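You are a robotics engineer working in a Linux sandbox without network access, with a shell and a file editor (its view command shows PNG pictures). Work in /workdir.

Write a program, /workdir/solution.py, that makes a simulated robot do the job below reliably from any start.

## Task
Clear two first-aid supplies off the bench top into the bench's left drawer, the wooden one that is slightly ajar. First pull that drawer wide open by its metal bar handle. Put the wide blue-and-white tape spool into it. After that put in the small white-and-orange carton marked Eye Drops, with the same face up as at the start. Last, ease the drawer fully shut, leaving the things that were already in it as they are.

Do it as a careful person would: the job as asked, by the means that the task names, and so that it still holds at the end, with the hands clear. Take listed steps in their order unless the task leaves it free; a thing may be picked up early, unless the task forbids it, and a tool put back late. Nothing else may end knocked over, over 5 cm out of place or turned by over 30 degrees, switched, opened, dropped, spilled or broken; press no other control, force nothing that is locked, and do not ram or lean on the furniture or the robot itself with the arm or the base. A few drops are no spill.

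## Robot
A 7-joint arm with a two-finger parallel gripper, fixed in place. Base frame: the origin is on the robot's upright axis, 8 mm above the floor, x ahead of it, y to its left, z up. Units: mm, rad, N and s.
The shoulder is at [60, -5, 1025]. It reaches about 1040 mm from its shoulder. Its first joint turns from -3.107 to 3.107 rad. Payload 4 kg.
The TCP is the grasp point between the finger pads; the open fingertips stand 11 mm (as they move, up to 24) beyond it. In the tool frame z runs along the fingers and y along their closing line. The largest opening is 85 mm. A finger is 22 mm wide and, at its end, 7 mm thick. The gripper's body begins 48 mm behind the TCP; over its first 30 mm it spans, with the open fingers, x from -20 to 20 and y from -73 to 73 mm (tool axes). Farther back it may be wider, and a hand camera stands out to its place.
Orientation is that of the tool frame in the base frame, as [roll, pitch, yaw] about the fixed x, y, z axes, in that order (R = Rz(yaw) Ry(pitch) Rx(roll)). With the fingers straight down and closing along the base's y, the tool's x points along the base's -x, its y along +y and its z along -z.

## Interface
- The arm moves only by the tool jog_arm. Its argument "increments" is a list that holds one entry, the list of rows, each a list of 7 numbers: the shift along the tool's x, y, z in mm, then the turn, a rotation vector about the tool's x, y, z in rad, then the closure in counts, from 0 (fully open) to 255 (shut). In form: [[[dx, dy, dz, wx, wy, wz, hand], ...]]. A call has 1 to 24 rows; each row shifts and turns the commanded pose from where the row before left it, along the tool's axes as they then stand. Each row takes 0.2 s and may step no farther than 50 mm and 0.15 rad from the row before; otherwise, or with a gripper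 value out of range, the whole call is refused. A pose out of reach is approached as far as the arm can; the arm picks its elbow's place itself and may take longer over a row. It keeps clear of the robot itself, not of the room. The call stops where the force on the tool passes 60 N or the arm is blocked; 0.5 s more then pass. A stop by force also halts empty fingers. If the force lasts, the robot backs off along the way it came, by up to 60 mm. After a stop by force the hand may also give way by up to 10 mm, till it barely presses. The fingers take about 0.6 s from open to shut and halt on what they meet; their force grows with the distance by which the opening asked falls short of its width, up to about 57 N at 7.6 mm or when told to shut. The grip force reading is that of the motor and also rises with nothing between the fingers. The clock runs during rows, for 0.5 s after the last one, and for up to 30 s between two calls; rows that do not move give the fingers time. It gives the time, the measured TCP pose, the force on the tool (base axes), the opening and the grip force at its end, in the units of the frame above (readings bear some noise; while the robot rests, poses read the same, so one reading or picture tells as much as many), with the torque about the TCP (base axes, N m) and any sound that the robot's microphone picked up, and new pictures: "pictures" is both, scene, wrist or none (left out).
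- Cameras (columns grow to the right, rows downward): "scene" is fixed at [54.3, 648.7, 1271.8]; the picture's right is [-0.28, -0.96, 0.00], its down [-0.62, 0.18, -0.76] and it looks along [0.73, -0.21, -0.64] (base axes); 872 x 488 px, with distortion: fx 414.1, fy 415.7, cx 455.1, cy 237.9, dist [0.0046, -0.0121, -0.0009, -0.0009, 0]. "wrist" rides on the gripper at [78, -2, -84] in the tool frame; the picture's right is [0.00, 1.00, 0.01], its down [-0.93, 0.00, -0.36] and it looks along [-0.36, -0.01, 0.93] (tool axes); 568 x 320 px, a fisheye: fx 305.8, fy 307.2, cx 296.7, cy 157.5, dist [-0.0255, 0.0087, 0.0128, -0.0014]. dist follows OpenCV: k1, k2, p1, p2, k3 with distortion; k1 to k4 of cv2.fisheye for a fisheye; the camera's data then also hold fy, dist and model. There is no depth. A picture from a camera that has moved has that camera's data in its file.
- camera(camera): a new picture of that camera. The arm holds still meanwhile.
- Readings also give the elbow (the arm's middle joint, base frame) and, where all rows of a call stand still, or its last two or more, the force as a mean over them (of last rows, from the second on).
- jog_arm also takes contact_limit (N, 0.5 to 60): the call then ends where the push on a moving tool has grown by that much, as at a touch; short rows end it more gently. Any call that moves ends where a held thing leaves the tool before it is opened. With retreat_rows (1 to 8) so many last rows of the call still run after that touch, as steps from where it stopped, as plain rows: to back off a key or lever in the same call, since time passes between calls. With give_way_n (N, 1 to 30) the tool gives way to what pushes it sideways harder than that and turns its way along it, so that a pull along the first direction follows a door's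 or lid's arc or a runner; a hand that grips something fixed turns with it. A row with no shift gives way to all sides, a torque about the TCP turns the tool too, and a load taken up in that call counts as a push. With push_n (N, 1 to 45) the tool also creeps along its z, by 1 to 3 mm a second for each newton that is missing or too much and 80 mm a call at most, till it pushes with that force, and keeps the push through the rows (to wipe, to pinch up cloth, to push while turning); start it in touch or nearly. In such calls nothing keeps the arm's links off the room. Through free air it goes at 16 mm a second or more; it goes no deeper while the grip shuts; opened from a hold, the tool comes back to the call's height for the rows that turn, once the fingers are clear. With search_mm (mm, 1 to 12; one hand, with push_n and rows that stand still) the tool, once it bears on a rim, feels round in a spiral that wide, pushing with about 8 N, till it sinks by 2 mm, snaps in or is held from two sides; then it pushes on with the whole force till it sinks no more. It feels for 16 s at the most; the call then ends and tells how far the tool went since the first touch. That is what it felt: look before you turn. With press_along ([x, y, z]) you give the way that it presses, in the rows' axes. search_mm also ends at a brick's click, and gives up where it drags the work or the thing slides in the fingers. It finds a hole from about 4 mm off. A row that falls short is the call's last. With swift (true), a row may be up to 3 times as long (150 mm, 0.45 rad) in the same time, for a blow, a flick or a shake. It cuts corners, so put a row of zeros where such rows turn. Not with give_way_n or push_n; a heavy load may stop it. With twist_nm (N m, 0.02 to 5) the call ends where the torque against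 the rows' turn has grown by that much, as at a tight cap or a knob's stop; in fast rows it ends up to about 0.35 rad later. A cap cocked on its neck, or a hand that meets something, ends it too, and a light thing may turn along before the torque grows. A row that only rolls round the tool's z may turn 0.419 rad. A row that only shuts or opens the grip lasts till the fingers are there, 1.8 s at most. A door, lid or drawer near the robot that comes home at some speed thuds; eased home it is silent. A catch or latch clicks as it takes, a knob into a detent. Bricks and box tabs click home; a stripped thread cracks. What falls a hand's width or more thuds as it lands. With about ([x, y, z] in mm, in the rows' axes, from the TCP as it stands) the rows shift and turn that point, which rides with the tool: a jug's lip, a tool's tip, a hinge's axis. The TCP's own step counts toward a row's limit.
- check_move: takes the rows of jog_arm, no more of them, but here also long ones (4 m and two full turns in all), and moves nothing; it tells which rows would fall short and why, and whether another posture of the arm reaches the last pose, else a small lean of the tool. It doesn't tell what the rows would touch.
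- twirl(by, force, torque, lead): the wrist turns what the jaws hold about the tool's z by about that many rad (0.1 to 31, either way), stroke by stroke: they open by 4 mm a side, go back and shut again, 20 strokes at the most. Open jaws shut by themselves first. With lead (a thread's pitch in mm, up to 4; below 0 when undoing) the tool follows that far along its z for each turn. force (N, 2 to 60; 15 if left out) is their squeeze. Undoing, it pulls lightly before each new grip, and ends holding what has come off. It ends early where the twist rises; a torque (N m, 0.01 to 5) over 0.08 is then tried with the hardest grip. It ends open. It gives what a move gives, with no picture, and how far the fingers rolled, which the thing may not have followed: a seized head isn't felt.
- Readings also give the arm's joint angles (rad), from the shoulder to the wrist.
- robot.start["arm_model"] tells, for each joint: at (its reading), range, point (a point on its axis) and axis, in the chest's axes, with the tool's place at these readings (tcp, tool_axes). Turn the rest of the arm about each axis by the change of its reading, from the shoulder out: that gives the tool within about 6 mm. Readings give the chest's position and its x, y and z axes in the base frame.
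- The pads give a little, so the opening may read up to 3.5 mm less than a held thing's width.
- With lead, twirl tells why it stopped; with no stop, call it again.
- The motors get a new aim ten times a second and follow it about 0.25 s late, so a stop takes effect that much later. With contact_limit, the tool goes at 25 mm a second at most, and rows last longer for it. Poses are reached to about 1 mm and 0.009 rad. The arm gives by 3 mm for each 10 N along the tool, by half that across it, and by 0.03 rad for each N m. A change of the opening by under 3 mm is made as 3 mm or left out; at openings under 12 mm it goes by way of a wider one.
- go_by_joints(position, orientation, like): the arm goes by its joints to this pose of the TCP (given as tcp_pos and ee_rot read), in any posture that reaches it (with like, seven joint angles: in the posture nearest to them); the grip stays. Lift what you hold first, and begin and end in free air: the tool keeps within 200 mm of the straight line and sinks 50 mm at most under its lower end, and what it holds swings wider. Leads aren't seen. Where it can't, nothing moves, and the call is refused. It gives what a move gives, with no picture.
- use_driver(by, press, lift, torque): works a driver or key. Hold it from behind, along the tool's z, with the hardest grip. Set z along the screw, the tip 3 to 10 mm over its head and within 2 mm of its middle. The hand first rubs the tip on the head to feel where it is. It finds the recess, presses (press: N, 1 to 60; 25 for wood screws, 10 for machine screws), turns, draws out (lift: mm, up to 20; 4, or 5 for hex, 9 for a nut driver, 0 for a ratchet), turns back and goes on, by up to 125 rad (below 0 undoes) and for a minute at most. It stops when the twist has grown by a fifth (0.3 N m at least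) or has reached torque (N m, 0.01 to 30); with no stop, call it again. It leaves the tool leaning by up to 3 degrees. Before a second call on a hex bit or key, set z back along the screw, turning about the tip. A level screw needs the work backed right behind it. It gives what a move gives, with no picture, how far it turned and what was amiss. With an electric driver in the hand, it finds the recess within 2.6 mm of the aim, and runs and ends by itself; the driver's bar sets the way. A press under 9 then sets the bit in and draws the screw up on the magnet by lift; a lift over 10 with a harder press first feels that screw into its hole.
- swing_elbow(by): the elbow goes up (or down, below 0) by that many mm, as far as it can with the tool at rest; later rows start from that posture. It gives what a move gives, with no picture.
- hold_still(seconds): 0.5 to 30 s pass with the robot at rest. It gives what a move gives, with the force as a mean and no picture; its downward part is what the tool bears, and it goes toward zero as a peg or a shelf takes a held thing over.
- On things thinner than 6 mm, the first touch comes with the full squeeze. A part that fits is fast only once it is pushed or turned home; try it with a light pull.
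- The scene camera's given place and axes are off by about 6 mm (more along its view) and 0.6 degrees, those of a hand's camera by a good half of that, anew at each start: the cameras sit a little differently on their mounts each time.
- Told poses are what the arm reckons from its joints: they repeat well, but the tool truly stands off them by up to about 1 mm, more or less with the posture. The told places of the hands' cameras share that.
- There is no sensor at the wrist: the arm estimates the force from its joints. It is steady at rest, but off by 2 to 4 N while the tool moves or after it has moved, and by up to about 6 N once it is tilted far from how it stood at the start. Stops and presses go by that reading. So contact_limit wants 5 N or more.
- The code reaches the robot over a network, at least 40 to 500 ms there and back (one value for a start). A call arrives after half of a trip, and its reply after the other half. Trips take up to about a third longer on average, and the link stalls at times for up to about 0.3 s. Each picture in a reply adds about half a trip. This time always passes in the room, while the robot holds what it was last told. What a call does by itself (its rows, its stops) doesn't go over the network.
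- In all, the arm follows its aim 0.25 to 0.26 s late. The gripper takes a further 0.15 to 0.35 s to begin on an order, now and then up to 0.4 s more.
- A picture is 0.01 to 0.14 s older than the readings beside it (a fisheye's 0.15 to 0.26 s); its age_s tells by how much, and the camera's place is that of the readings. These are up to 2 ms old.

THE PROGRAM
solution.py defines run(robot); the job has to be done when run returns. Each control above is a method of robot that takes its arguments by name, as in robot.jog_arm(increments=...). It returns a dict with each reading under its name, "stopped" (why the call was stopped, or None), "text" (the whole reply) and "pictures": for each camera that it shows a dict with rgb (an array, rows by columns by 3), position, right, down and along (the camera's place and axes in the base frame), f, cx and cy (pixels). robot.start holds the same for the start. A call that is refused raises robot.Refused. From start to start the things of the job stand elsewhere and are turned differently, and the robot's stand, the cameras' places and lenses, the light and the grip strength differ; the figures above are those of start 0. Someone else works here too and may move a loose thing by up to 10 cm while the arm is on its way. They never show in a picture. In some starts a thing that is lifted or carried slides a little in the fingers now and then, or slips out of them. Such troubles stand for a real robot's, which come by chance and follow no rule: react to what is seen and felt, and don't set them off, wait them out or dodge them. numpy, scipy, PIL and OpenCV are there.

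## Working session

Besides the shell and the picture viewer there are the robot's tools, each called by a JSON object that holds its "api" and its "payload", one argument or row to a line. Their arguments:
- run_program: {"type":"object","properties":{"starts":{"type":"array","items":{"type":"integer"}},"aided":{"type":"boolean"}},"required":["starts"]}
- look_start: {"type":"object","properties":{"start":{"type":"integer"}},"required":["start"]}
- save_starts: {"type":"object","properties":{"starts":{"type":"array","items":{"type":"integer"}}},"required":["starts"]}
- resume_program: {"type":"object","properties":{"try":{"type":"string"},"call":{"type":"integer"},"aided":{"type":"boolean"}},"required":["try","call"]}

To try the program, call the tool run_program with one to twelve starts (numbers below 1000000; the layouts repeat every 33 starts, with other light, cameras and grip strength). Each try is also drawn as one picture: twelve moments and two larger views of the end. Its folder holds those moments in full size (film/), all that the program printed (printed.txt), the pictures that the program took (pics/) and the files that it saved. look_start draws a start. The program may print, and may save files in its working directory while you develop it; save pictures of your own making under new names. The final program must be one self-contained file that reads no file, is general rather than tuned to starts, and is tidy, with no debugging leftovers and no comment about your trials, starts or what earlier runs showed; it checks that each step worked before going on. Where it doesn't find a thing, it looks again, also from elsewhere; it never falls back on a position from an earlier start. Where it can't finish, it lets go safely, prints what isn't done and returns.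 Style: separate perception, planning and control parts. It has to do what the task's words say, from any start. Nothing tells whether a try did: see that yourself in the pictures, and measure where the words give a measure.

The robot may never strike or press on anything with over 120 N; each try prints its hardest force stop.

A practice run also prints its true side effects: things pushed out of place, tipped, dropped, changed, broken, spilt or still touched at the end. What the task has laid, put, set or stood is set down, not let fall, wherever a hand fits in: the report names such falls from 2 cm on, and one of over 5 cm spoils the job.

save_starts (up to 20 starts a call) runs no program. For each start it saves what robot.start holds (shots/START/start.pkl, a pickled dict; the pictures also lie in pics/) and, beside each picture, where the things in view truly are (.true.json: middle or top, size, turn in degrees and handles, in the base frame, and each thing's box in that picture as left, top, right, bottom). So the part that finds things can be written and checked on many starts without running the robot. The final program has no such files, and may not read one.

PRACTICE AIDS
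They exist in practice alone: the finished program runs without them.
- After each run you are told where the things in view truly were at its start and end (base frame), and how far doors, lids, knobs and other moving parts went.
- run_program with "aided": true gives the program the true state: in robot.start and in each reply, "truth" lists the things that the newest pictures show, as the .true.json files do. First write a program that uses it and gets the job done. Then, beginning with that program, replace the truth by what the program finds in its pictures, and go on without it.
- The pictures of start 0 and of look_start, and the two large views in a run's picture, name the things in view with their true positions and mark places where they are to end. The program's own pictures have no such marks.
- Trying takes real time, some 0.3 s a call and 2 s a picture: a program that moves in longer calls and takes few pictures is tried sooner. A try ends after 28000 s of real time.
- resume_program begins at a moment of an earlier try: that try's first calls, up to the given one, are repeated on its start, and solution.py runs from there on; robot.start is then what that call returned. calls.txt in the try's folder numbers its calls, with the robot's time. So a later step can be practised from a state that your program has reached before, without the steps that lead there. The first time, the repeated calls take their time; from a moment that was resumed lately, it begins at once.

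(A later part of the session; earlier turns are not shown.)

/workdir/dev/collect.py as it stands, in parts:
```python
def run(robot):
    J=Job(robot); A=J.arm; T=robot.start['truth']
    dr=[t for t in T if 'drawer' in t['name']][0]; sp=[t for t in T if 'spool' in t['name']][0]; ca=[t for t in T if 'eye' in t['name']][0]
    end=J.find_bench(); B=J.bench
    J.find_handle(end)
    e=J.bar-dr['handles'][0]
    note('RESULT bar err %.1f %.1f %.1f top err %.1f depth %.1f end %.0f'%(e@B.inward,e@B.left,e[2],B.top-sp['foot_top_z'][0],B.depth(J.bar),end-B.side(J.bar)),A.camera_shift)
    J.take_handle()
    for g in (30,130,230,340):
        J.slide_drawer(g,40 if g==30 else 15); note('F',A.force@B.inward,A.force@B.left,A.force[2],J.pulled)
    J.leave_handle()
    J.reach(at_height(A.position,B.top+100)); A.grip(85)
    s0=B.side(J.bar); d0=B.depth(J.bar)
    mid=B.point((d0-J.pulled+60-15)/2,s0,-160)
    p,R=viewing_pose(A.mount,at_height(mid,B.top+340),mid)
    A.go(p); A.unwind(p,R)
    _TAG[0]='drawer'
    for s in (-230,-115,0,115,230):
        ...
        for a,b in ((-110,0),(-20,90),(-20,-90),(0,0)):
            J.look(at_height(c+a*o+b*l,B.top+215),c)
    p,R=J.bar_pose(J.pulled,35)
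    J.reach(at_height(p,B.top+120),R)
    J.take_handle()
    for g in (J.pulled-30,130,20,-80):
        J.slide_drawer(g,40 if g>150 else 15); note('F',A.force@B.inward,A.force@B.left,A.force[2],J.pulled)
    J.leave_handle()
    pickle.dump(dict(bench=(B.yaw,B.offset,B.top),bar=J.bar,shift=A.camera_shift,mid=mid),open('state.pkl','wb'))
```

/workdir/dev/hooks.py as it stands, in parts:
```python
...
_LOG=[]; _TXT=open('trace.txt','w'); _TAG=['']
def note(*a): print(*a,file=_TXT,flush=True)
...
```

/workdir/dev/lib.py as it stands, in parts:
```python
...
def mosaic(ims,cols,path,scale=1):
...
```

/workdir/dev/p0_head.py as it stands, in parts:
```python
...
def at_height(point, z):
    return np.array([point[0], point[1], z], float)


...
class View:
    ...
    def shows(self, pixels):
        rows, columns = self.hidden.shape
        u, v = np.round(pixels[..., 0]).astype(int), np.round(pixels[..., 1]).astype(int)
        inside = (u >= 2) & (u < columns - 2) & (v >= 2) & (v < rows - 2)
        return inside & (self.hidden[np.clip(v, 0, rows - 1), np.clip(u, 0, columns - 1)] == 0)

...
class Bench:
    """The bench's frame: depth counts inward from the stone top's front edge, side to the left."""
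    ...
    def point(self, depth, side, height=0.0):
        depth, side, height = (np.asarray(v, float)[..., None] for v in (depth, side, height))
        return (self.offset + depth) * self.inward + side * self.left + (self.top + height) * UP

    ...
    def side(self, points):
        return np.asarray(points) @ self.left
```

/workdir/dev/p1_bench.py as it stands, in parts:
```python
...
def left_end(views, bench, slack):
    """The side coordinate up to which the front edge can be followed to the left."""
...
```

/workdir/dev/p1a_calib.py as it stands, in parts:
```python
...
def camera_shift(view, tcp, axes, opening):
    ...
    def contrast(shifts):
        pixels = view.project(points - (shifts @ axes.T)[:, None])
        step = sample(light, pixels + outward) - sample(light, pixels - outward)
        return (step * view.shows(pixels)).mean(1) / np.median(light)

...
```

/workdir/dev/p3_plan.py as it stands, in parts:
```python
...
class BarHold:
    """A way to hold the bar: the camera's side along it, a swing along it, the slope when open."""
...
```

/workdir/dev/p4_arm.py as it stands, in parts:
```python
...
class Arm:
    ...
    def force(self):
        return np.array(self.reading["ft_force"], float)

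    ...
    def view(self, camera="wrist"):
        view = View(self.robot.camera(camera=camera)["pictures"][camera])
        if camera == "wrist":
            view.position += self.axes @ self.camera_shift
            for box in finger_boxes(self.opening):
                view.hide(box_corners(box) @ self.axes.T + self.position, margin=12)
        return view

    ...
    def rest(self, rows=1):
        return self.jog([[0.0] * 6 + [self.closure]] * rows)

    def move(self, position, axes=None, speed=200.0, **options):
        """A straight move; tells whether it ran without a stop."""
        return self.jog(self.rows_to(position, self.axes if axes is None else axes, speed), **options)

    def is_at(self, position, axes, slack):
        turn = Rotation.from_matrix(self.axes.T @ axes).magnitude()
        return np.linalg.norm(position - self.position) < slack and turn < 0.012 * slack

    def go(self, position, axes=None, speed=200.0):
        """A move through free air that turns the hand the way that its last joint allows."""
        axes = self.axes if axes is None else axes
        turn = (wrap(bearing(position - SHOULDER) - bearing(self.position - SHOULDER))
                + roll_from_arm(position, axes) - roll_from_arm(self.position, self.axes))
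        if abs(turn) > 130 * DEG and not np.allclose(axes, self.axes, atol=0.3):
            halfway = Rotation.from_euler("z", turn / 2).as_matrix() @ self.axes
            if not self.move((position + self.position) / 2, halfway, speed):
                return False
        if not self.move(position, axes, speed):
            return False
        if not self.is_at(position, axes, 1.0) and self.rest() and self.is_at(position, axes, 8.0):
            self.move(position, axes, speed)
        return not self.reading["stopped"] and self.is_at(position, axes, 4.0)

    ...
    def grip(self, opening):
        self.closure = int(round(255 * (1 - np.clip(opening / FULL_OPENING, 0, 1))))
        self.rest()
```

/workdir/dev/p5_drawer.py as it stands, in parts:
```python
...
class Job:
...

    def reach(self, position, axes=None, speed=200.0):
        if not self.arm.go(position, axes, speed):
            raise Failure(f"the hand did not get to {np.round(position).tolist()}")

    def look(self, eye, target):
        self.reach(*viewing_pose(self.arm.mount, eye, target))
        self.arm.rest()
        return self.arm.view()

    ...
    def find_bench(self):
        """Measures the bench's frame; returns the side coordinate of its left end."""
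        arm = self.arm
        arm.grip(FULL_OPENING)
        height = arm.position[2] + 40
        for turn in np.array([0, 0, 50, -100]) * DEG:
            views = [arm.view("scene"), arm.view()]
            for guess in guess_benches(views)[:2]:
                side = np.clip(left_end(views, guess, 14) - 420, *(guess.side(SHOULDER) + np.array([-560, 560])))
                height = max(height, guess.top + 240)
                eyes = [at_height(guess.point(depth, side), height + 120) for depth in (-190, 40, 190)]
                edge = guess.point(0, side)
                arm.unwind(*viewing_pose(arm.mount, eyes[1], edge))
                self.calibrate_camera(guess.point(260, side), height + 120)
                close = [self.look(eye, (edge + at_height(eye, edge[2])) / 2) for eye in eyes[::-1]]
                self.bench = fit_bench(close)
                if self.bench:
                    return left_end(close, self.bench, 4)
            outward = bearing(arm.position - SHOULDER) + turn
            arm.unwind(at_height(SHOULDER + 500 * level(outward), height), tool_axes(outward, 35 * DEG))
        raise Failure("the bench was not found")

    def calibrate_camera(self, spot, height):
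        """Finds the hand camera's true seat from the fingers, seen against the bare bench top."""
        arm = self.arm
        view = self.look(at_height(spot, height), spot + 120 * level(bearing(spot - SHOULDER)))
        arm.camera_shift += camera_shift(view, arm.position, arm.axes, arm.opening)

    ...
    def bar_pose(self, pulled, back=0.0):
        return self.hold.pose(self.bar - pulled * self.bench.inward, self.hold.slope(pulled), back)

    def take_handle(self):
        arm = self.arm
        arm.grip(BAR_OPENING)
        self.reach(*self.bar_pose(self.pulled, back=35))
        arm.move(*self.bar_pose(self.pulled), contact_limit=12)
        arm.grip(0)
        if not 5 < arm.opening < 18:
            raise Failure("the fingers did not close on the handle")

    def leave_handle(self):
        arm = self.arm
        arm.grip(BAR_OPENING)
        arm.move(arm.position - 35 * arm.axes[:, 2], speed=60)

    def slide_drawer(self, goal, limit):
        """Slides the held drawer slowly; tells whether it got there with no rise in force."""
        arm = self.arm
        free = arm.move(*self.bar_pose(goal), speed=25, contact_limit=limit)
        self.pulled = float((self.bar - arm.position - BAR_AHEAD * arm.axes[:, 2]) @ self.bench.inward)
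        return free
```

View /workdir/pics/a.png

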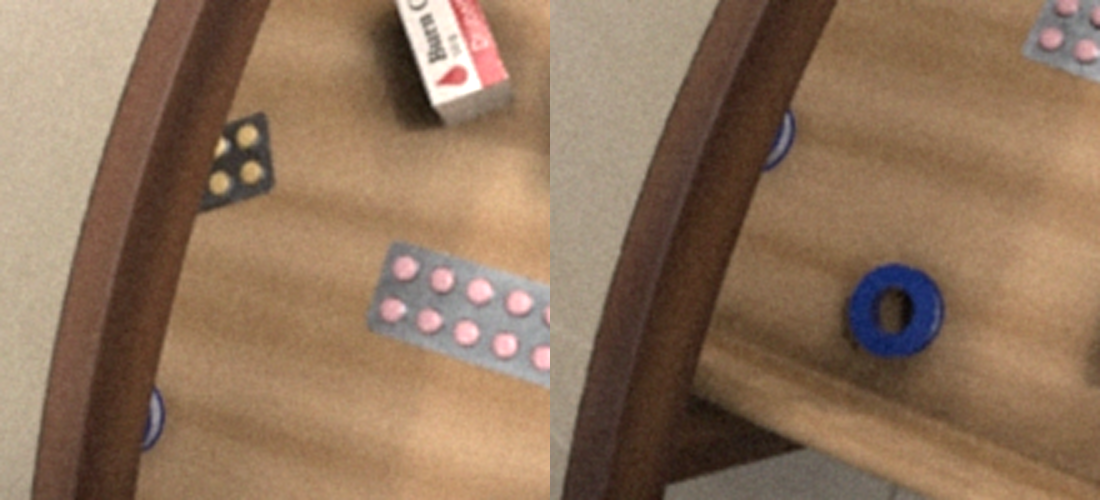

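```bash
cd /workdir && cp solution.py dev/collect_v1.py && printf 'def run(robot):\n    robot.hold_still(seconds=1)\n' > solution.py && awk 'NR%4==1' runs/004_start5/calls.txt | tr '\n' ';' | sed 's/ s jog_arm//g'
```

```text
1 0.1 s camera;5 9.7 s go_by_joints;9 14.3;13 18.9;17 22.4;21 24.9 s camera;25 30.5;29 33.6;33 37.0;37 40.4;41 44.8;45 57.4;49 64.8;53 69.6;57 75.4;61 77.9 s camera;65 81.5;69 83.9 s camera;73 87.4;77 91.9;81 94.3 s camera;85 99.8;89 104.8;93 108.1;97 110.6 s camera;101 114.2;105 117.9;109 121.5;113 124.9;117 127.8;121 132.7;125 137.2;129 147.6;133 159.0;
```

{"api": "resume_program", "payload": {
  "try": "004_start5",
  "call": 34
}}

```text
start 5: the program ran to its end; ended at 39 s after 1 calls; force stops 0; side effects: none; picture: runs/005_start5/film.png
truly, at the start (base frame, mm): left bench drawer middle [850.0, -89.0, 530.0], slid to 37.8 (shut 0.0, open 312.0); tape spool middle [932.0, 39.0, 659.0], turned -71.0 degrees; eye drop carton middle [893.0, -172.0, 662.0], turned 108.0 degrees
truly, at the end (base frame, mm): left bench drawer middle [850.0, -89.0, 530.0], slid to 37.8 (shut 0.0, open 312.0); tape spool middle [932.0, 39.0, 659.0], turned -71.0 degrees; eye drop carton middle [893.0, -172.0, 662.0], turned 108.0 degrees
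truly, parts that move: left bench drawer slides from 0 (shut) to 312 (open) mm: 37.8 at the start, 37.8 to 37.8 on the way, 37.8 at the end
```

{"api": "resume_program", "payload": {
  "try": "004_start5",
  "call": 56
}}

```text
start 5: the program ran to its end; ended at 75 s after 1 calls; force stops 0; side effects: none; picture: runs/006_start5/film.png
truly, at the start (base frame, mm): left bench drawer middle [850.0, -89.0, 530.0], slid to 37.8 (shut 0.0, open 312.0); tape spool middle [932.0, 39.0, 659.0], turned -71.0 degrees; eye drop carton middle [893.0, -172.0, 662.0], turned 108.0 degrees
truly, at the end (base frame, mm): left bench drawer middle [663.0, -290.0, 530.0], slid to 312.2 (shut 0.0, open 312.0); tape spool middle [932.0, 39.0, 659.0], turned -71.0 degrees; left drawer of the bench top [698.0, -252.0, 504.0], turned -43.0 degrees; eye drop carton middle [893.0, -172.0, 662.0], turned 108.0 degrees; nose drop carton middle [657.0, -274.0, 518.0], turned -20.0 degrees; ear drop carton middle [612.0, -349.0, 518.0], turned 0.0 degrees; narrow tablet strip middle [552.0, -298.0, 506.0], turned -65.0 degrees; burn gel carton middle [716.0, -227.0, 518.0], turned -7.0 degrees; narrow tablet strip middle [612.0, -184.0, 506.0], turned -44.0 degrees; gauze roll middle [505.0, -158.0, 516.0]; box of plasters middle [695.0, -430.0, 516.0], turned -70.0 degrees; gauze roll middle [460.0, -203.0, 516.0]; box of plasters middle [826.0, -314.0, 516.0], turned -69.0 degrees; narrow tablet strip middle [733.0, -94.0, 506.0], turned -16.0 degrees; narrow tape spool middle [545.0, -55.0, 510.0], turned -83.0 degrees
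truly, parts that move: left bench drawer slides from 0 (shut) to 312 (open) mm: 37.8 at the start, 37.8 to 312.2 on the way, 312.2 at the end
```

{"api": "resume_program", "payload": {
  "try": "004_start5",
  "call": 125
}}

```text
start 5: the program ran to its end; ended at 139 s after 1 calls; force stops 0; side effects: none; picture: runs/007_start5/film.png
truly, at the start (base frame, mm): left bench drawer middle [850.0, -89.0, 530.0], slid to 37.8 (shut 0.0, open 312.0); tape spool middle [932.0, 39.0, 659.0], turned -71.0 degrees; eye drop carton middle [893.0, -172.0, 662.0], turned 108.0 degrees
truly, at the end (base frame, mm): left bench drawer middle [663.0, -290.0, 530.0], slid to 312.2 (shut 0.0, open 312.0); tape spool middle [932.0, 39.0, 659.0], turned -71.0 degrees; left drawer of the bench top [698.0, -252.0, 504.0], turned -43.0 degrees; eye drop carton middle [893.0, -172.0, 662.0], turned 108.0 degrees; ear drop carton middle [612.0, -349.0, 518.0], turned 0.0 degrees; narrow tablet strip middle [552.0, -298.0, 506.0], turned -65.0 degrees; box of plasters middle [695.0, -430.0, 516.0], turned -70.0 degrees; nose drop carton middle [657.0, -274.0, 518.0], turned -20.0 degrees; gauze roll middle [460.0, -203.0, 516.0]; narrow tablet strip middle [612.0, -184.0, 506.0], turned -44.0 degrees; gauze roll middle [505.0, -158.0, 516.0]; burn gel carton middle [716.0, -227.0, 518.0], turned -7.0 degrees; box of plasters middle [826.0, -314.0, 516.0], turned -69.0 degrees; tube cap middle [869.0, -392.0, 514.0], turned -47.0 degrees; narrow tape spool middle [545.0, -55.0, 510.0], turned -83.0 degrees; bite gel tube middle [895.0, -367.0, 509.0], turned -47.0 degrees
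truly, parts that move: left bench drawer slides from 0 (shut) to 312 (open) mm: 37.8 at the start, 37.8 to 312.2 on the way, 312.2 at the end
```

```bash
cd /workdir/dev && python3 -c "
from lib import *
ims=[]
L=pickle.load(open(f'../runs/004_start5/log.pkl','rb'))
print([(i,l['tag']) for i,l in enumerate(L)])
ims=[l['pic']['rgb']*1.3 for l in L if l['tag'] in ('survey','spool','carton','calibrate_camera')][:9]
mosaic(ims,3,'a.png',1)
"
```

```text
[(0, ''), (1, 'find_bench'), (2, 'find_bench'), (3, 'calibrate_camera'), (4, 'find_bench'), (5, 'find_bench'), (6, 'find_bench'), (7, 'sight_bar'), (8, 'sight_bar'), (9, 'sight_bar'), (10, 'sight_bar'), (11, 'drawer'), (12, 'drawer'), (13, 'drawer'), (14, 'drawer'), (15, 'drawer'), (16, 'survey'), (17, 'survey'), (18, 'spool'), (19, 'spool'), (20, 'spool'), (21, 'spool'), (22, 'carton'), (23, 'carton'), (24, 'carton'), (25, 'carton')]
```

View /workdir/pics/a.png

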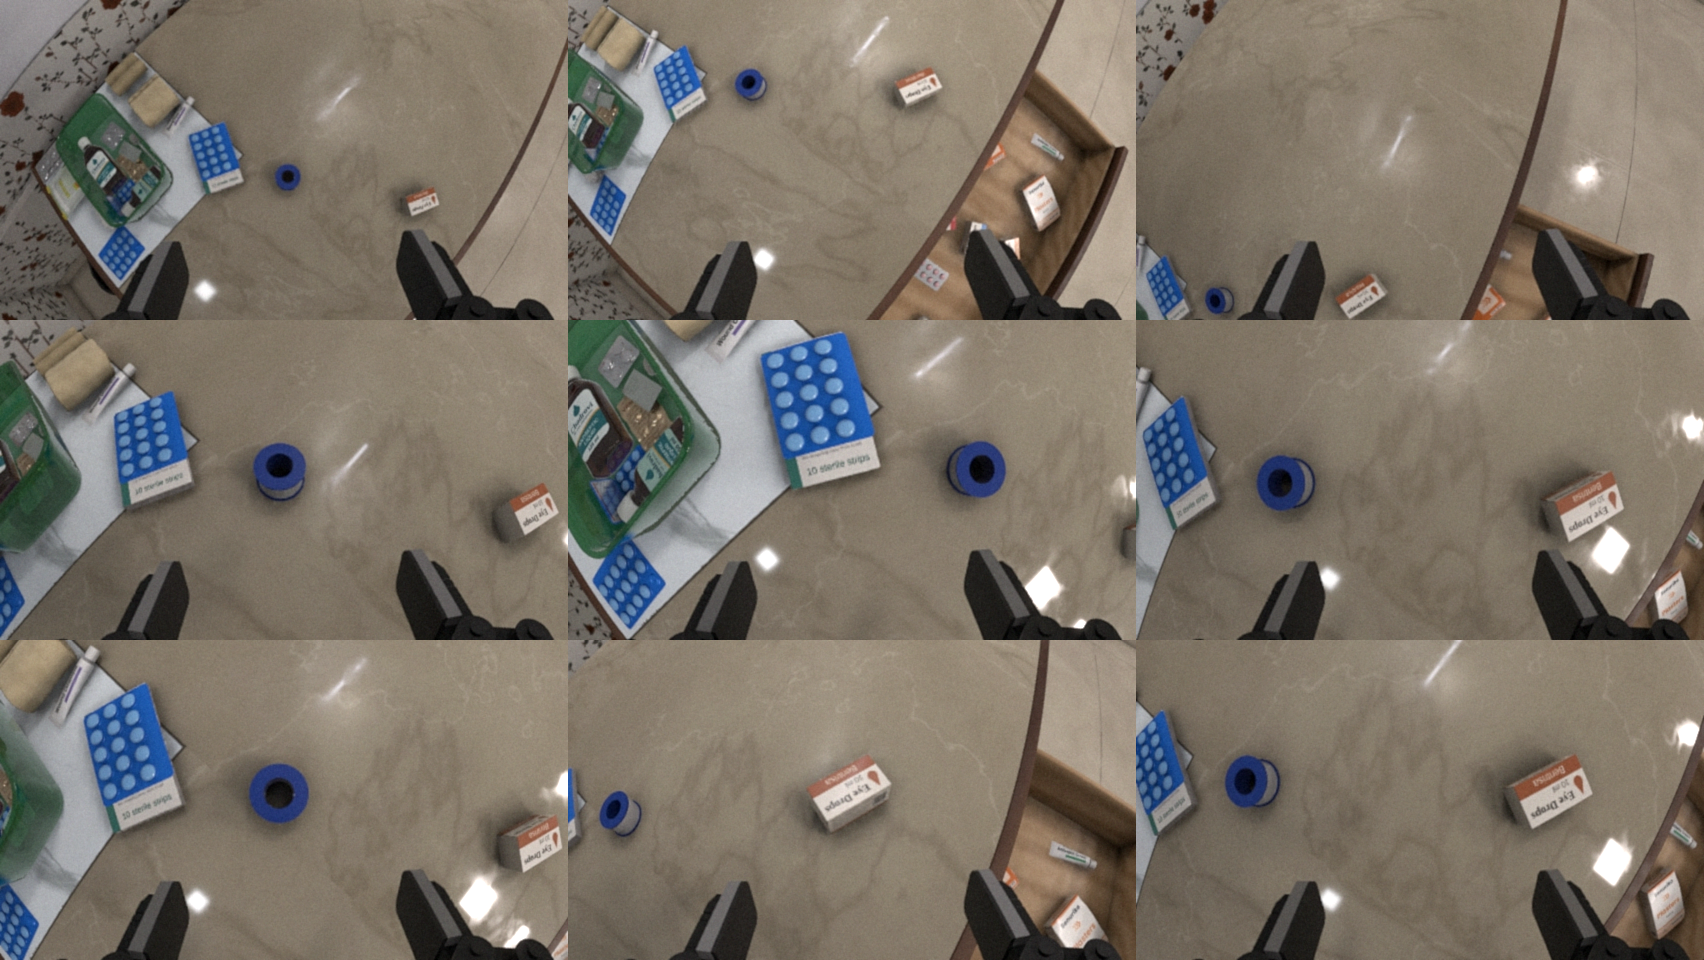

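```bash
cd /workdir/dev && python3 -c "
import pickle
print(pickle.load(open('../runs/004_start5/state.pkl','rb')))" && cat > reopen.py <<'EOF'

def run(robot):
    J=Job(robot); A=J.arm; A.closure=171
    B=J.bench=Bench(0.8203313617026605,361.845,653.35); J.bar=np.array([713.5,-234.3,552.2]); J.hold=BarHold(B,-1,0.17453292519943295,0.96); J.pulled=-38
    J.take_handle()
    for g in (30,130,230,340): J.slide_drawer(g,20)
    J.leave_handle(); J.reach(at_height(A.position,B.top+100)); A.grip(85)
    s0=B.side(J.bar)
    for s in (200,0):
        J.look(B.point(-260,s0+s,140),B.point(-100,s0+s,-150))
        print([t for t in _LOG[-1]['truth'] if 'narrow tape' in t['name']])
EOF
cat p0_head.py p1a_calib.py p1_bench.py p1b_bar.py p3_plan.py p4_arm.py p5_drawer.py reopen.py hooks.py > ../solution.py
```

```text
{'bench': (np.float64(0.8203313617026605), np.float64(361.8451287435978), np.float64(653.3513561045996)), 'bar': array([ 713.52221167, -234.26295414,  552.15688223]), 'shift': array([0., 0., 0.]), 'mid': array([ 651.60936825, -300.6598928 ,  493.3513561 ])}
```

{"api": "resume_program", "payload": {
  "try": "004_start5",
  "call": 133,
  "aided": true
}}

```text
start 5: the program ran to its end; ended at 194 s after 21 calls; force stops 0; side effects: spare tape was pushed out of place; picture: runs/008_start5/film.png
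truly, at the start (base frame, mm): left bench drawer middle [850.0, -89.0, 530.0], slid to 37.8 (shut 0.0, open 312.0); tape spool middle [932.0, 39.0, 659.0], turned -71.0 degrees; eye drop carton middle [893.0, -172.0, 662.0], turned 108.0 degrees
truly, at the end (base frame, mm): left bench drawer middle [663.0, -290.0, 530.0], slid to 312.2 (shut 0.0, open 312.0); tape spool middle [932.0, 39.0, 659.0], turned -71.0 degrees; left drawer of the bench top [698.0, -252.0, 504.0], turned -43.0 degrees; eye drop carton middle [893.0, -172.0, 662.0], turned 108.0 degrees; ear drop carton middle [612.0, -349.0, 518.0], turned 0.0 degrees; narrow tablet strip middle [552.0, -298.0, 506.0], turned -65.0 degrees; nose drop carton middle [657.0, -274.0, 518.0], turned -20.0 degrees; narrow tape spool middle [440.0, -244.0, 510.0], turned -42.0 degrees; box of plasters middle [695.0, -430.0, 516.0], turned -70.0 degrees; gauze roll middle [460.0, -203.0, 516.0]; narrow tablet strip middle [612.0, -184.0, 506.0], turned -44.0 degrees; gauze roll middle [505.0, -158.0, 516.0]; burn gel carton middle [716.0, -227.0, 518.0], turned -7.0 degrees; tube cap middle [775.0, -498.0, 514.0], turned -40.0 degrees; antiseptic cream tube middle [798.0, -471.0, 509.0], turned -40.0 degrees; box of plasters middle [826.0, -314.0, 516.0], turned -69.0 degrees
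truly, parts that move: left bench drawer slides from 0 (shut) to 312 (open) mm: 37.8 at the start, 0 to 312.2 on the way, 312.2 at the end
[{'name': 'narrow tape spool', 'centre': [440.0, -244.0, 510.0], 'size': [37.0, 37.0, 12.0], 'yaw': -42.0, 'tilt': 0, 'foot_top_z': [504.0, 516.0]}, {'name': 'narrow tape spool', 'centre': [545.0, -55.0, 510.0], 'size': [37.0, 37.0, 12.0], 'yaw': -83.0, 'tilt': 0, 'foot_top_z': [504.0, 516.0]}]
[{'name': 'narrow tape spool', 'centre': [440.0, -244.0, 510.0], 'size': [37.0, 37.0, 12.0], 'yaw': -42.0, 'tilt': 0, 'foot_top_z': [504.0, 516.0]}]
```

```bash
cd /workdir/dev && cat > reclose.py <<'EOF'

def run(robot):
    J=Job(robot); A=J.arm; A.closure=171
    B=J.bench=Bench(0.8203313617026605,361.845,653.35); J.bar=np.array([713.5,-234.3,552.2]); J.hold=BarHold(B,-1,0.17453292519943295,0.96); J.pulled=273
    J.take_handle()
    A.move(*J.bar_pose(20),speed=90)
    J.slide_drawer(-80,15)
    J.leave_handle()
EOF
cat p0_head.py p1a_calib.py p1_bench.py p1b_bar.py p3_plan.py p4_arm.py p5_drawer.py reclose.py hooks.py > ../solution.py
```

```text
(no output)
```

{"api": "resume_program", "payload": {
  "try": "004_start5",
  "call": 125,
  "aided": true
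}}

```text
start 5: the program ran to its end; ended at 152 s after 9 calls; force stops 0; side effects: the hand isn't clear of bench left drawer; picture: runs/009_start5/film.png
truly, at the start (base frame, mm): left bench drawer middle [850.0, -89.0, 530.0], slid to 37.8 (shut 0.0, open 312.0); tape spool middle [932.0, 39.0, 659.0], turned -71.0 degrees; eye drop carton middle [893.0, -172.0, 662.0], turned 108.0 degrees
truly, at the end (base frame, mm): left bench drawer middle [875.0, -61.0, 530.0], slid to 0.0 (shut 0.0, open 312.0); tape spool middle [932.0, 39.0, 659.0], turned -71.0 degrees; eye drop carton middle [893.0, -172.0, 662.0], turned 108.0 degrees
truly, parts that move: left bench drawer slides from 0 (shut) to 312 (open) mm: 37.8 at the start, 0 to 312.2 on the way, 0 at the end
```

```bash
cd /workdir/dev && sed -e 's/    A.move(\*J.bar_pose(20),speed=90)/    for g in (J.pulled-30,130,20): J.slide_drawer(g,40 if g>150 else 15)/' reclose.py > reclose2.py && cat p0_head.py p1a_calib.py p1_bench.py p1b_bar.py p3_plan.py p4_arm.py p5_drawer.py reclose2.py hooks.py > ../solution.py; tail -5 reclose2.py
```

```text
    B=J.bench=Bench(0.8203313617026605,361.845,653.35); J.bar=np.array([713.5,-234.3,552.2]); J.hold=BarHold(B,-1,0.17453292519943295,0.96); J.pulled=273
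    J.take_handle()
    for g in (J.pulled-30,130,20): J.slide_drawer(g,40 if g>150 else 15)
    J.slide_drawer(-80,15)
    J.leave_handle()
```

{"api": "resume_program", "payload": {
  "try": "004_start5",
  "call": 125,
  "aided": true
}}

```text
start 5: the program ran to its end; ended at 160 s after 11 calls; force stops 0; side effects: the hand isn't clear of bench left drawer; picture: runs/010_start5/film.png
truly, at the start (base frame, mm): left bench drawer middle [850.0, -89.0, 530.0], slid to 37.8 (shut 0.0, open 312.0); tape spool middle [932.0, 39.0, 659.0], turned -71.0 degrees; eye drop carton middle [893.0, -172.0, 662.0], turned 108.0 degrees
truly, at the end (base frame, mm): left bench drawer middle [875.0, -61.0, 530.0], slid to 0.0 (shut 0.0, open 312.0); tape spool middle [932.0, 39.0, 659.0], turned -71.0 degrees; eye drop carton middle [893.0, -172.0, 662.0], turned 108.0 degrees
truly, parts that move: left bench drawer slides from 0 (shut) to 312 (open) mm: 37.8 at the start, 0 to 312.2 on the way, 0 at the end
```

```bash
cd /workdir/dev && python3 - <<'EOF'
import re
def sub(f,a,b):
    s=open(f).read(); assert a in s,(f,a); open(f,'w').write(s.replace(a,b))
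sub('p1a_calib.py',"(step * view.shows(pixels)).mean(1)","step.mean(1)")
sub('p5_drawer.py',"""                    return left_end(close, self.bench, 4)
""","""                    return self.follow_edge(close)
""")
sub('p5_drawer.py',"""    def calibrate_camera(""","""    def follow_edge(self, views):
        \"\"\"Looks further left along the front edge till it is seen to end.\"\"\"
        bench = self.bench
        end = left_end(views, bench, 4)
        for _ in range(3):
            views = views + [self.look(bench.point(-20, end - 60, 380), bench.point(20, end - 30))]
            end, before = left_end(views, bench, 4), end
            if end - before < 50:
                break
        return end

    def calibrate_camera(""")
sub('p5_drawer.py',"""    def reach(self, position, axes=None, speed=200.0):
        if not self.arm.go(position, axes, speed):""","""    def reach(self, position, axes=None, speed=200.0, slack=4.0):
        if not self.arm.go(position, axes, speed, slack):""")
sub('p5_drawer.py',"self.reach(*self.bar_pose(self.pulled, back=35))","self.reach(*self.bar_pose(self.pulled, back=35), slack=1.0)")
sub('p4_arm.py',"def go(self, position, axes=None, speed=200.0):","def go(self, position, axes=None, speed=200.0, slack=4.0):")
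sub('p4_arm.py',"""        if not self.is_at(position, axes, 1.0) and self.rest() and self.is_at(position, axes, 8.0):
            self.move(position, axes, speed)
        return not self.reading["stopped"] and self.is_at(position, axes, 4.0)""","""        if not self.is_at(position, axes, slack) and self.rest() and self.is_at(position, axes, 12.0):
            self.move(position, axes, speed)
        return not self.reading["stopped"] and self.is_at(position, axes, slack + 3.0)""")
sub('collect.py',"""    pickle.dump(dict(bench""","""    J.reach(*J.bar_pose(J.pulled,150))
    pickle.dump(dict(pulled=opened,bench""")
sub('collect.py',"""    s0=B.side(J.bar)""","""    opened=J.pulled; s0=B.side(J.bar)""")
s=open('collect.py').read().replace("note('F',A.force@B.inward,A.force@B.left,A.force[2],J.pulled)","note('F',np.array([A.force@B.inward,A.force@B.left,A.force[2],J.pulled]))"); open('collect.py','w').write(s)
EOF
cat p0_head.py p1a_calib.py p1_bench.py p1b_bar.py p3_plan.py p4_arm.py p5_drawer.py collect.py hooks.py > ../solution.py
```

```text
(no output)
```

{"api": "run_program", "payload": {
  "starts": [0,1,3,4,7,9,12,16,20,21,29,30],
  "aided": true
}}

```text
start 0: the program ran to its end; ended at 170 s after 105 calls; force stops 0; side effects: none; picture: runs/011_start0/film.png
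truly, at the start (base frame, mm): left bench drawer middle [784.0, 359.0, 591.0], slid to 37.5 (shut 0.0, open 309.0); tape spool middle [717.0, 484.0, 734.0], turned -112.0 degrees; eye drop carton middle [781.0, 95.0, 736.0], turned -146.0 degrees
truly, at the end (base frame, mm): left bench drawer middle [822.0, 358.0, 591.0], slid to 0.0 (shut 0.0, open 309.0); tape spool middle [717.0, 484.0, 734.0], turned -112.0 degrees; eye drop carton middle [781.0, 95.0, 736.0], turned -146.0 degrees
truly, parts that move: left bench drawer slides from 0 (shut) to 309 (open) mm: 37.5 at the start, -0 to 309.5 on the way, 0 at the end; right bench drawer slides from 0 (shut) to 309 (open) mm: 0 at the start, 0 to 0 on the way, 0 at the end

start 1: the program ran to its end; ended at 144 s after 107 calls; force stops 0; side effects: none; picture: runs/011_start1/film.png
truly, at the start (base frame, mm): left bench drawer middle [884.0, 3.0, 524.0], slid to 37.3 (shut 0.0, open 308.0); tape spool middle [859.0, -252.0, 650.0], turned 55.0 degrees; eye drop carton middle [733.0, -101.0, 651.0], turned -24.0 degrees
truly, at the end (base frame, mm): left bench drawer middle [912.0, -21.0, 524.0], slid to 0.0 (shut 0.0, open 308.0); tape spool middle [859.0, -252.0, 650.0], turned 55.0 degrees; eye drop carton middle [733.0, -101.0, 651.0], turned -24.0 degrees
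truly, parts that move: left bench drawer slides from 0 (shut) to 308 (open) mm: 37.3 at the start, -0 to 307.8 on the way, 0 at the end; right bench drawer slides from 0 (shut) to 308 (open) mm: 0 at the start, 0 to 0 on the way, 0 at the end

start 3: the program ran to its end; ended at 148 s after 107 calls; force stops 0; side effects: none; picture: runs/011_start3/film.png
truly, at the start (base frame, mm): left bench drawer middle [345.0, 760.0, 544.0], slid to 38.0 (shut 0.0, open 313.0); tape spool middle [323.0, 806.0, 674.0], turned 143.0 degrees; eye drop carton middle [483.0, 727.0, 675.0], turned -18.0 degrees
truly, at the end (base frame, mm): left bench drawer middle [347.0, 797.0, 544.0], slid to 0.0 (shut 0.0, open 313.0); tape spool middle [323.0, 806.0, 674.0], turned 143.0 degrees; eye drop carton middle [483.0, 727.0, 675.0], turned -18.0 degrees
truly, parts that move: left bench drawer slides from 0 (shut) to 313 (open) mm: 38 at the start, 0 to 313.4 on the way, 0 at the end

start 4: the program ran to its end; ended at 141 s after 109 calls; force stops 0; side effects: none; picture: runs/011_start4/film.png
truly, at the start (base frame, mm): left bench drawer middle [786.0, 336.0, 572.0], slid to 37.7 (shut 0.0, open 311.0); tape spool middle [693.0, 100.0, 711.0], turned -154.0 degrees; eye drop carton middle [779.0, 88.0, 712.0], turned -157.0 degrees
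truly, at the end (base frame, mm): left bench drawer middle [824.0, 338.0, 572.0], slid to 0.0 (shut 0.0, open 311.0); tape spool middle [693.0, 100.0, 711.0], turned -154.0 degrees; eye drop carton middle [779.0, 88.0, 712.0], turned -157.0 degrees
truly, parts that move: left bench drawer slides from 0 (shut) to 311 (open) mm: 37.7 at the start, 0 to 310.7 on the way, 0 at the end; right bench drawer slides from 0 (shut) to 311 (open) mm: 0 at the start, 0 to 0 on the way, 0 at the end

start 7: the program ran to its end; ended at 154 s after 106 calls; force stops 0; side effects: none; picture: runs/011_start7/film.png
truly, at the start (base frame, mm): left bench drawer middle [414.0, -650.0, 604.0], slid to 42.2 (shut 0.0, open 348.0); tape spool middle [425.0, -764.0, 748.0], turned 141.0 degrees; eye drop carton middle [362.0, -732.0, 750.0], turned 9.0 degrees
truly, at the end (base frame, mm): left bench drawer middle [416.0, -693.0, 604.0], slid to 0.0 (shut 0.0, open 348.0); tape spool middle [425.0, -764.0, 748.0], turned 141.0 degrees; eye drop carton middle [362.0, -732.0, 750.0], turned 9.0 degrees
truly, parts that move: left bench drawer slides from 0 (shut) to 348 (open) mm: 42.2 at the start, 0 to 348.1 on the way, 0 at the end

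start 9: the program ran to its end; ended at 180 s after 106 calls; force stops 0; side effects: none; picture: runs/011_start9/film.png
truly, at the start (base frame, mm): left bench drawer middle [877.0, -207.0, 656.0], slid to 41.6 (shut 0.0, open 343.0); tape spool middle [875.0, -147.0, 815.0], turned -150.0 degrees; eye drop carton middle [752.0, -435.0, 816.0], turned 131.0 degrees
truly, at the end (base frame, mm): left bench drawer middle [907.0, -236.0, 656.0], slid to 0.3 (shut 0.0, open 343.0); tape spool middle [875.0, -147.0, 815.0], turned -150.0 degrees; eye drop carton middle [752.0, -435.0, 816.0], turned 131.0 degrees
truly, parts that move: left bench drawer slides from 0 (shut) to 343 (open) mm: 41.6 at the start, 0.3 to 343 on the way, 0.3 at the end; right bench drawer slides from 0 (shut) to 343 (open) mm: 0 at the start, 0 to 0 on the way, 0 at the end

start 12: the program ran to its end; ended at 175 s after 106 calls; force stops 0; side effects: none; picture: runs/011_start12/film.png
truly, at the start (base frame, mm): left bench drawer middle [851.0, 31.0, 584.0], slid to 41.5 (shut 0.0, open 342.0); tape spool middle [632.0, -77.0, 726.0], turned -73.0 degrees; eye drop carton middle [841.0, -58.0, 728.0], turned 64.0 degrees
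truly, at the end (base frame, mm): left bench drawer middle [878.0, 0.0, 584.0], slid to 0.0 (shut 0.0, open 342.0); tape spool middle [632.0, -77.0, 726.0], turned -73.0 degrees; eye drop carton middle [841.0, -58.0, 728.0], turned 64.0 degrees
truly, parts that move: left bench drawer slides from 0 (shut) to 342 (open) mm: 41.5 at the start, -0 to 342 on the way, 0 at the end; right bench drawer slides from 0 (shut) to 342 (open) mm: 0 at the start, 0 to 0 on the way, 0 at the end

start 16: the program ran to its end; ended at 166 s after 112 calls; force stops 0; side effects: none; picture: runs/011_start16/film.png
truly, at the start (base frame, mm): left bench drawer middle [893.0, -101.0, 643.0], slid to 41.2 (shut 0.0, open 340.0); tape spool middle [685.0, -212.0, 798.0], turned 23.0 degrees; eye drop carton middle [769.0, -339.0, 800.0], turned 55.0 degrees
truly, at the end (base frame, mm): left bench drawer middle [925.0, -127.0, 643.0], slid to 0.0 (shut 0.0, open 340.0); tape spool middle [685.0, -212.0, 798.0], turned 23.0 degrees; eye drop carton middle [769.0, -339.0, 800.0], turned 55.0 degrees
truly, parts that move: left bench drawer slides from 0 (shut) to 340 (open) mm: 41.2 at the start, 0 to 340.2 on the way, 0 at the end; right bench drawer slides from 0 (shut) to 340 (open) mm: 0 at the start, 0 to 0 on the way, 0 at the end

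start 20: the program ran to its end; ended at 187 s after 107 calls; force stops 0; side effects: none; picture: runs/011_start20/film.png
truly, at the start (base frame, mm): left bench drawer middle [806.0, -284.0, 511.0], slid to 37.3 (shut 0.0, open 308.0); tape spool middle [747.0, -161.0, 634.0], turned 96.0 degrees; eye drop carton middle [768.0, -283.0, 635.0], turned -84.0 degrees
truly, at the end (base frame, mm): left bench drawer middle [834.0, -309.0, 511.0], slid to 0.0 (shut 0.0, open 308.0); tape spool middle [747.0, -161.0, 634.0], turned 96.0 degrees; eye drop carton middle [768.0, -283.0, 635.0], turned -84.0 degrees
truly, parts that move: left bench drawer slides from 0 (shut) to 308 (open) mm: 37.3 at the start, 0 to 307.6 on the way, 0 at the end

start 21: the program crashed; ended at 61 s after 66 calls; force stops 0; side effects: none; picture: runs/011_start21/film.png
truly, at the start (base frame, mm): left bench drawer middle [533.0, -632.0, 687.0], slid to 42.5 (shut 0.0, open 351.0); tape spool middle [628.0, -549.0, 851.0], turned 178.0 degrees; eye drop carton middle [231.0, -674.0, 852.0], turned -146.0 degrees
truly, at the end (base frame, mm): left bench drawer middle [533.0, -632.0, 687.0], slid to 42.5 (shut 0.0, open 351.0); tape spool middle [628.0, -549.0, 851.0], turned 178.0 degrees; eye drop carton middle [231.0, -674.0, 852.0], turned -146.0 degrees
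truly, parts that move: left bench drawer slides from 0 (shut) to 351 (open) mm: 42.5 at the start, 42.5 to 42.5 on the way, 42.5 at the end
Traceback (most recent call last):
  File "solution.py", line 741, in run
    try: _run(_Spy(robot))
         ~~~~^^^^^^^^^^^^^
  File "solution.py", line 673, in run
    J.find_handle(end)
    ~~~~~~~~~~~~~^^^^^
  File "solution.py", line 729, in g
    try: out=f(*a,**k)
             ~^^^^^^^^
  File "solution.py", line 642, in find_handle
    raise Failure("the drawer's handle was not found")
<run_path>.Failure: the drawer's handle was not found

start 29: the program crashed; ended at 68 s after 66 calls; force stops 0; side effects: none; picture: runs/011_start29/film.png
truly, at the start (base frame, mm): left bench drawer middle [364.0, -763.0, 669.0], slid to 42.4 (shut 0.0, open 350.0); tape spool middle [346.0, -656.0, 828.0], turned 43.0 degrees; eye drop carton middle [214.0, -750.0, 830.0], turned -149.0 degrees
truly, at the end (base frame, mm): left bench drawer middle [364.0, -763.0, 669.0], slid to 42.4 (shut 0.0, open 350.0); tape spool middle [346.0, -656.0, 828.0], turned 43.0 degrees; eye drop carton middle [214.0, -750.0, 830.0], turned -149.0 degrees
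truly, parts that move: left bench drawer slides from 0 (shut) to 350 (open) mm: 42.4 at the start, 42.4 to 42.4 on the way, 42.4 at the end
Traceback (most recent call last):
  File "solution.py", line 741, in run
    try: _run(_Spy(robot))
         ~~~~^^^^^^^^^^^^^
  File "solution.py", line 673, in run
    J.find_handle(end)
    ~~~~~~~~~~~~~^^^^^
  File "solution.py", line 729, in g
    try: out=f(*a,**k)
             ~^^^^^^^^
  File "solution.py", line 642, in find_handle
    raise Failure("the drawer's handle was not found")
<run_path>.Failure: the drawer's handle was not found

start 30: the program ran to its end; ended at 157 s after 111 calls; force stops 0; side effects: none; picture: runs/011_start30/film.png
truly, at the start (base frame, mm): left bench drawer middle [378.0, 726.0, 519.0], slid to 37.5 (shut 0.0, open 309.0); tape spool middle [479.0, 640.0, 644.0], turned 37.0 degrees; eye drop carton middle [410.0, 628.0, 646.0], turned 35.0 degrees
truly, at the end (base frame, mm): left bench drawer middle [407.0, 749.0, 519.0], slid to 0.0 (shut 0.0, open 309.0); tape spool middle [479.0, 640.0, 644.0], turned 37.0 degrees; eye drop carton middle [410.0, 628.0, 646.0], turned 35.0 degrees
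truly, parts that move: left bench drawer slides from 0 (shut) to 309 (open) mm: 37.5 at the start, 0 to 309.3 on the way, 0 at the end; right bench drawer slides from 0 (shut) to 309 (open) mm: 0 at the start, 0 to 0 on the way, 0 at the end
```

```bash
cd /workdir/runs && grep -E "RESULT" 011_*/trace.txt | cut -c1-200; for d in 011_*; do echo $d $(grep -h "^F" $d/trace.txt | tr -s ' ' | sed -n '2,3p;6,7p'); done; grep -h -E "sight_bar \(|meeting|follow_edge [-0-9]|fit_bench|hold" 011_start21/trace.txt | cut -c1-170 | head -12; grep -h -o -E "\['.*" 011_*/trace.txt | sort | uniq -c | head; cd ../dev;  python3 -c "
from lib import *
ims=[]
for s in (21,29):
    L=pickle.load(open(f'../runs/011_start{s}/log.pkl','rb'))
    ims+=[l['pic']['rgb']*1.3 for l in L if l['tag'] in ('sight_bar',)][:4]
mosaic(ims,4,'a.png',0.7)
"
```

```text
011_start0/trace.txt:RESULT bar err -1.0 1.4 -0.9 top err -0.2 depth -44.8 end 369 [-5.2  1.   1.8]
011_start1/trace.txt:RESULT bar err -0.3 -0.5 -0.1 top err -1.0 depth -46.0 end 369 [-0.2 -2.8  0.5]
011_start12/trace.txt:RESULT bar err -1.0 0.4 0.3 top err -0.2 depth -50.1 end 416 [-0.5 -1.8  7. ]
011_start16/trace.txt:RESULT bar err -1.0 2.3 0.9 top err -1.8 depth -51.6 end 419 [-5.2  1.  -3.5]
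011_start20/trace.txt:RESULT bar err -1.3 1.3 0.4 top err -1.4 depth -43.6 end 362 [-0.5 -1.2  0.5]
011_start3/trace.txt:RESULT bar err -1.7 -3.1 1.5 top err -0.1 depth -48.9 end 383 [-4.   1.  -0.2]
011_start30/trace.txt:RESULT bar err 0.8 2.0 -0.8 top err -0.1 depth -47.2 end 361 [ 2.8 -1.5 -0.8]
011_start4/trace.txt:RESULT bar err -1.2 0.9 0.7 top err -1.9 depth -43.9 end 380 [ 0.2 -1.8 -1.2]
011_start7/trace.txt:RESULT bar err -1.5 3.6 0.4 top err -1.2 depth -53.5 end 417 [-2.5 -1.5  5. ]
011_start9/trace.txt:RESULT bar err -1.2 1.8 0.8 top err -1.3 depth -53.4 end 401 [-3.  -2.8 -1. ]
011_start0 F [ 12.7 -1.4 5. 129.6] F [ 15.2 -3.7 5. 228.7] F [-14.9 -4.4 8.3 130.2] F [-15.1 -3.6 6.4 20. ]
011_start1 F [ -1.4 3.4 5.1 129.5] F [ -0.6 4.3 6.1 230.1] F [ -3. 0.8 0.5 127.9] F [-3.8 2.7 0.7 20.3]
011_start12 F [ -0.1 4.3 4.8 131. ] F [ 3.1 1.7 2.2 230.1] F [ 1.1 -5.9 2.5 129.4] F [ 0.2 -3.5 0.7 20.4]
011_start16 F [ 3.8 -2.5 4.2 130.6] F [ 5.4 -2.5 1.6 230.1] F [ -5.2 -2.2 2.8 129.3] F [-4.3 -2.3 1.2 20.1]
011_start20 F [ 11.6 -1.6 4.6 129.7] F [ 11.5 -2. 6.9 229.1] F [ -5.9 -2.7 5.3 129.7] F [-9.3 -6.2 4. 20. ]
011_start21
011_start29
011_start3 F [ 7.9 0.3 0.4 129.9] F [ 7.6 1.3 4.2 229.6] F [ -7.6 1.9 2.9 129.8] F [-7. 4.7 2.2 19.9]
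011_start30 F [ 7.2 0.1 -0.7 129.4] F [ 6.5 0.5 -1.4 230.2] F [ -8. -2.9 2.5 129.4] F [-7.8 -1.6 -2.4 21.6]
011_start4 F [ 1. -4.7 2.1 130.2] F [ 0.1 -5.5 -1.5 230.2] F [ -1.4 -0. 1.2 130. ] F [-2.1 0.3 -1.3 20.7]
011_start7 F [ -0.8 0.3 8.7 129.4] F [ -1.7 -0.3 9.7 230.8] F [ -1.8 -4.5 6.5 129.6] F [-1.7 -8.3 5.8 19.3]
011_start9 F [ 4.9 -0.1 5.5 129.2] F [ 5.9 0.4 9.4 229.4] F [ -6.9 -2.1 4.2 129.5] F [-5.5 -1. 0.5 19. ]
<< fit_bench Bench(yaw=(-1.4529309750419137), offset=(518.6995230711718), top=(833.484959230855))
<< follow_edge 880.0
<< plan_bar_hold BarHold(bench=Bench(yaw=(-1.4529309750419137), offset=(518.6995230711718), top=(833.484959230855)), sign=1, swing=0.0, open_slope=0.9599310885968813)
<< sight_bar (array([ 599.7, -237.7, 910.6]), array([-0.3, -0.6, -0.7]))
<< sight_bar (array([ 568.4, -307.2, 833.8]), None)
<< sight_bar (array([ 561.8, -253.4, 756.7]), None)
<< sight_bar (array([ 564.8, -271.1, 792.8]), None)
<< plan_bar_hold BarHold(bench=Bench(yaw=(-1.4529309750419137), offset=(518.6995230711718), top=(833.484959230855)), sign=1, swing=0.0, open_slope=0.9599310885968813)
<< sight_bar (array([ 688.4, -227.5, 911.1]), array([-0.6, -0.6, -0.6]))
<< sight_bar (array([ 566.4, -307.9, 833.5]), None)
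<< sight_bar (array([ 558.9, -253.3, 756.4]), None)
<< sight_bar (array([ 562.1, -271.8, 792.8]), None)
     10 ['heard: thud']
```

View /workdir/pics/a.png

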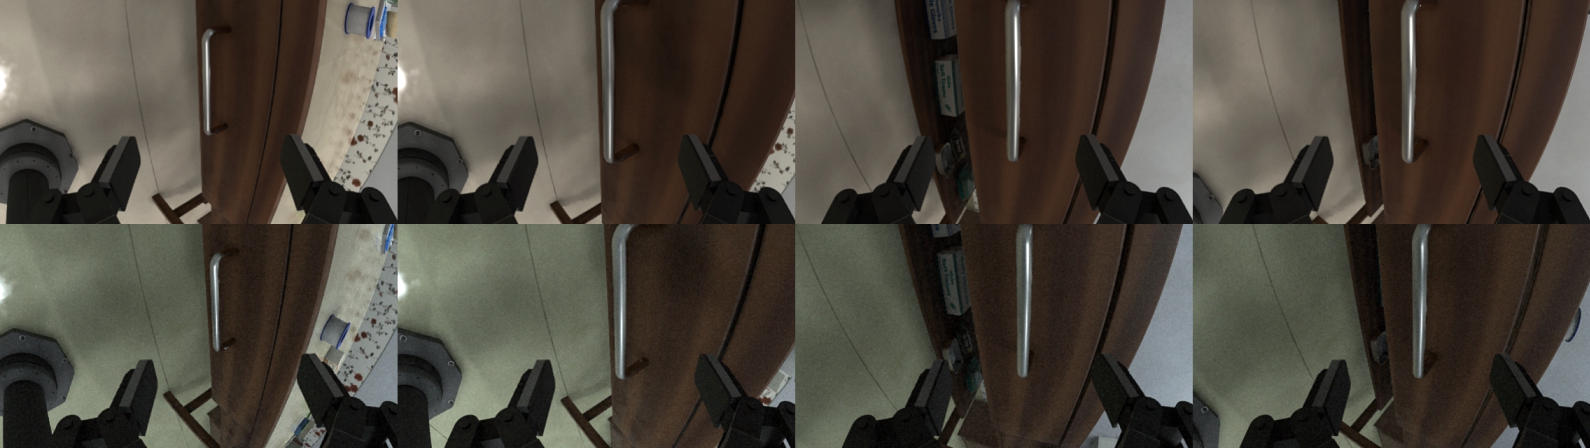

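```bash
cd /workdir/runs && grep -h "thud" 011_*/trace.txt | sed -e 's/stopped in.*\[/ [/' | cut -c1-170 | head -4; tail -12 011_start0/trace.txt | cut -c1-150; grep -h "go_ " 011_*/trace.txt | cut -c1-140 | head -8
```

```text
    jog 21 {'contact_limit': 15} t 165.8 [620.5, 364.7, 619.7] F [-3.1, -2.2, 1.7] w 9.3 56.9 q [ 1.4  1.7  0.9  1.4  0.5  0.3 -0.5]  ['heard: thud']
    jog 21 {'contact_limit': 15} t 140.0 [760.1, 107.2, 549.9] F [-2.0, 5.3, 1.1] w 8.8 65.9 q [ 0.9  1.9  1.1  1.  -0.1  0.5 -0.2]  ['heard: thud']
    jog 21 {'contact_limit': 15} t 168.6 [731.6, 166.4, 613.4] F [-4.2, 1.0, 0.5] w 10.1 52.1 q [ 1.1  1.8  1.1  1.2 -0.2  0.4 -0.2]  ['heard: thud']
    jog 21 {'contact_limit': 15} t 162.2 [754.5, 12.4, 674.8] F [-3.1, 2.6, 1.6] w 9.9 67.2 q [ 0.9  1.5  0.9  1.5  0.7  0.1 -0.6]  ['heard: thud']
>> bar_pose
<< bar_pose (array([661.4, 363.8, 619.4]), array([[ 0.2, 0.5, 0.8], [ 1. , -0. , -0.2], [-0.1, 0.8, -0.5]]))
    jog 21 {'contact_limit': 15} t 165.8 [620.5, 364.7, 619.7] F [-3.1, -2.2, 1.7] w 9.3 56.9 q [ 1.4  1.7  0.9  1.4  0.5  0.3 -0.5] stopped in row 15
<< slide_drawer False
F [ -3.1  -2.2   1.7 -39.1]
>> leave_handle
    jog 1  t 167.2 [620.5, 364.7, 619.7] F [-2.2, -0.9, 0.0] w 27.6 0.0 q [ 1.4  1.7  0.9  1.4  0.5  0.3 -0.5]  
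    jog 3  t 168.6 [591.4, 371.2, 637.5] F [-0.6, -1.5, -0.6] w 27.9 0.1 q [ 1.5  1.6  0.9  1.5  0.5  0.3 -0.5]  
<< leave_handle None
>> bar_pose
<< bar_pose (array([497. , 392.1, 699.9]), array([[ 0.2, 0.5, 0.8], [ 1. , -0. , -0.2], [-0.1, 0.8, -0.5]]))
    jog 3  t 170.2 [497.3, 392.6, 700.4] F [-0.7, -1.4, -1.5] w 27.6 0.0 q [ 1.7  1.4  0.9  1.7  0.5  0.3 -0.5]  
    go_   t 10.3 [592.4, 482.4, 1051.0] F [-1.0, -2.5, -1.0] w 85.2 0.1 q [ 0.9  0.8  0.4  0.8 -0.3  1.3  0.1]  
    go_   t 79.7 [458.8, 331.9, 958.1] F [0.0, -1.2, -1.1] w 85.2 0.1 q [ 0.7  0.4  0.1  1.7 -0.   0.7  0. ]  
    go_   t 9.5 [701.3, 24.0, 1003.4] F [-0.6, -0.2, 0.9] w 85.3 0.0 q [ 0.2  0.6  0.3  1.2 -0.2  1.1  0.1]  
    go_   t 68.2 [619.6, 166.6, 867.6] F [-0.9, 1.3, -0.6] w 85.3 0.0 q [ 0.5  0.6  0.3  1.7 -0.4  0.5  0.4]  
    go_   t 9.9 [625.4, -115.9, 1004.7] F [-0.6, 0.4, -1.2] w 85.0 0.0 q [-0.1  0.5  0.1  1.4 -0.1  1.1  0.1]  
    go_   t 81.6 [595.5, 247.8, 950.6] F [0.6, 0.1, -0.5] w 85.0 0.1 q [ 0.5  0.5  0.1  1.5 -0.1  0.8  0.1]  
    go_   t 9.9 [723.2, -35.4, 1118.7] F [-1.9, -0.3, -0.2] w 85.1 0.1 q [ 0.1  0.7  0.4  0.7 -0.3  1.5  0.1]  
    go_   t 77.8 [604.5, 89.4, 1016.9] F [-0.2, 0.0, -1.0] w 85.1 0.1 q [ 0.1  0.4 -0.1  1.6  0.   0.8 -0. ]  
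```

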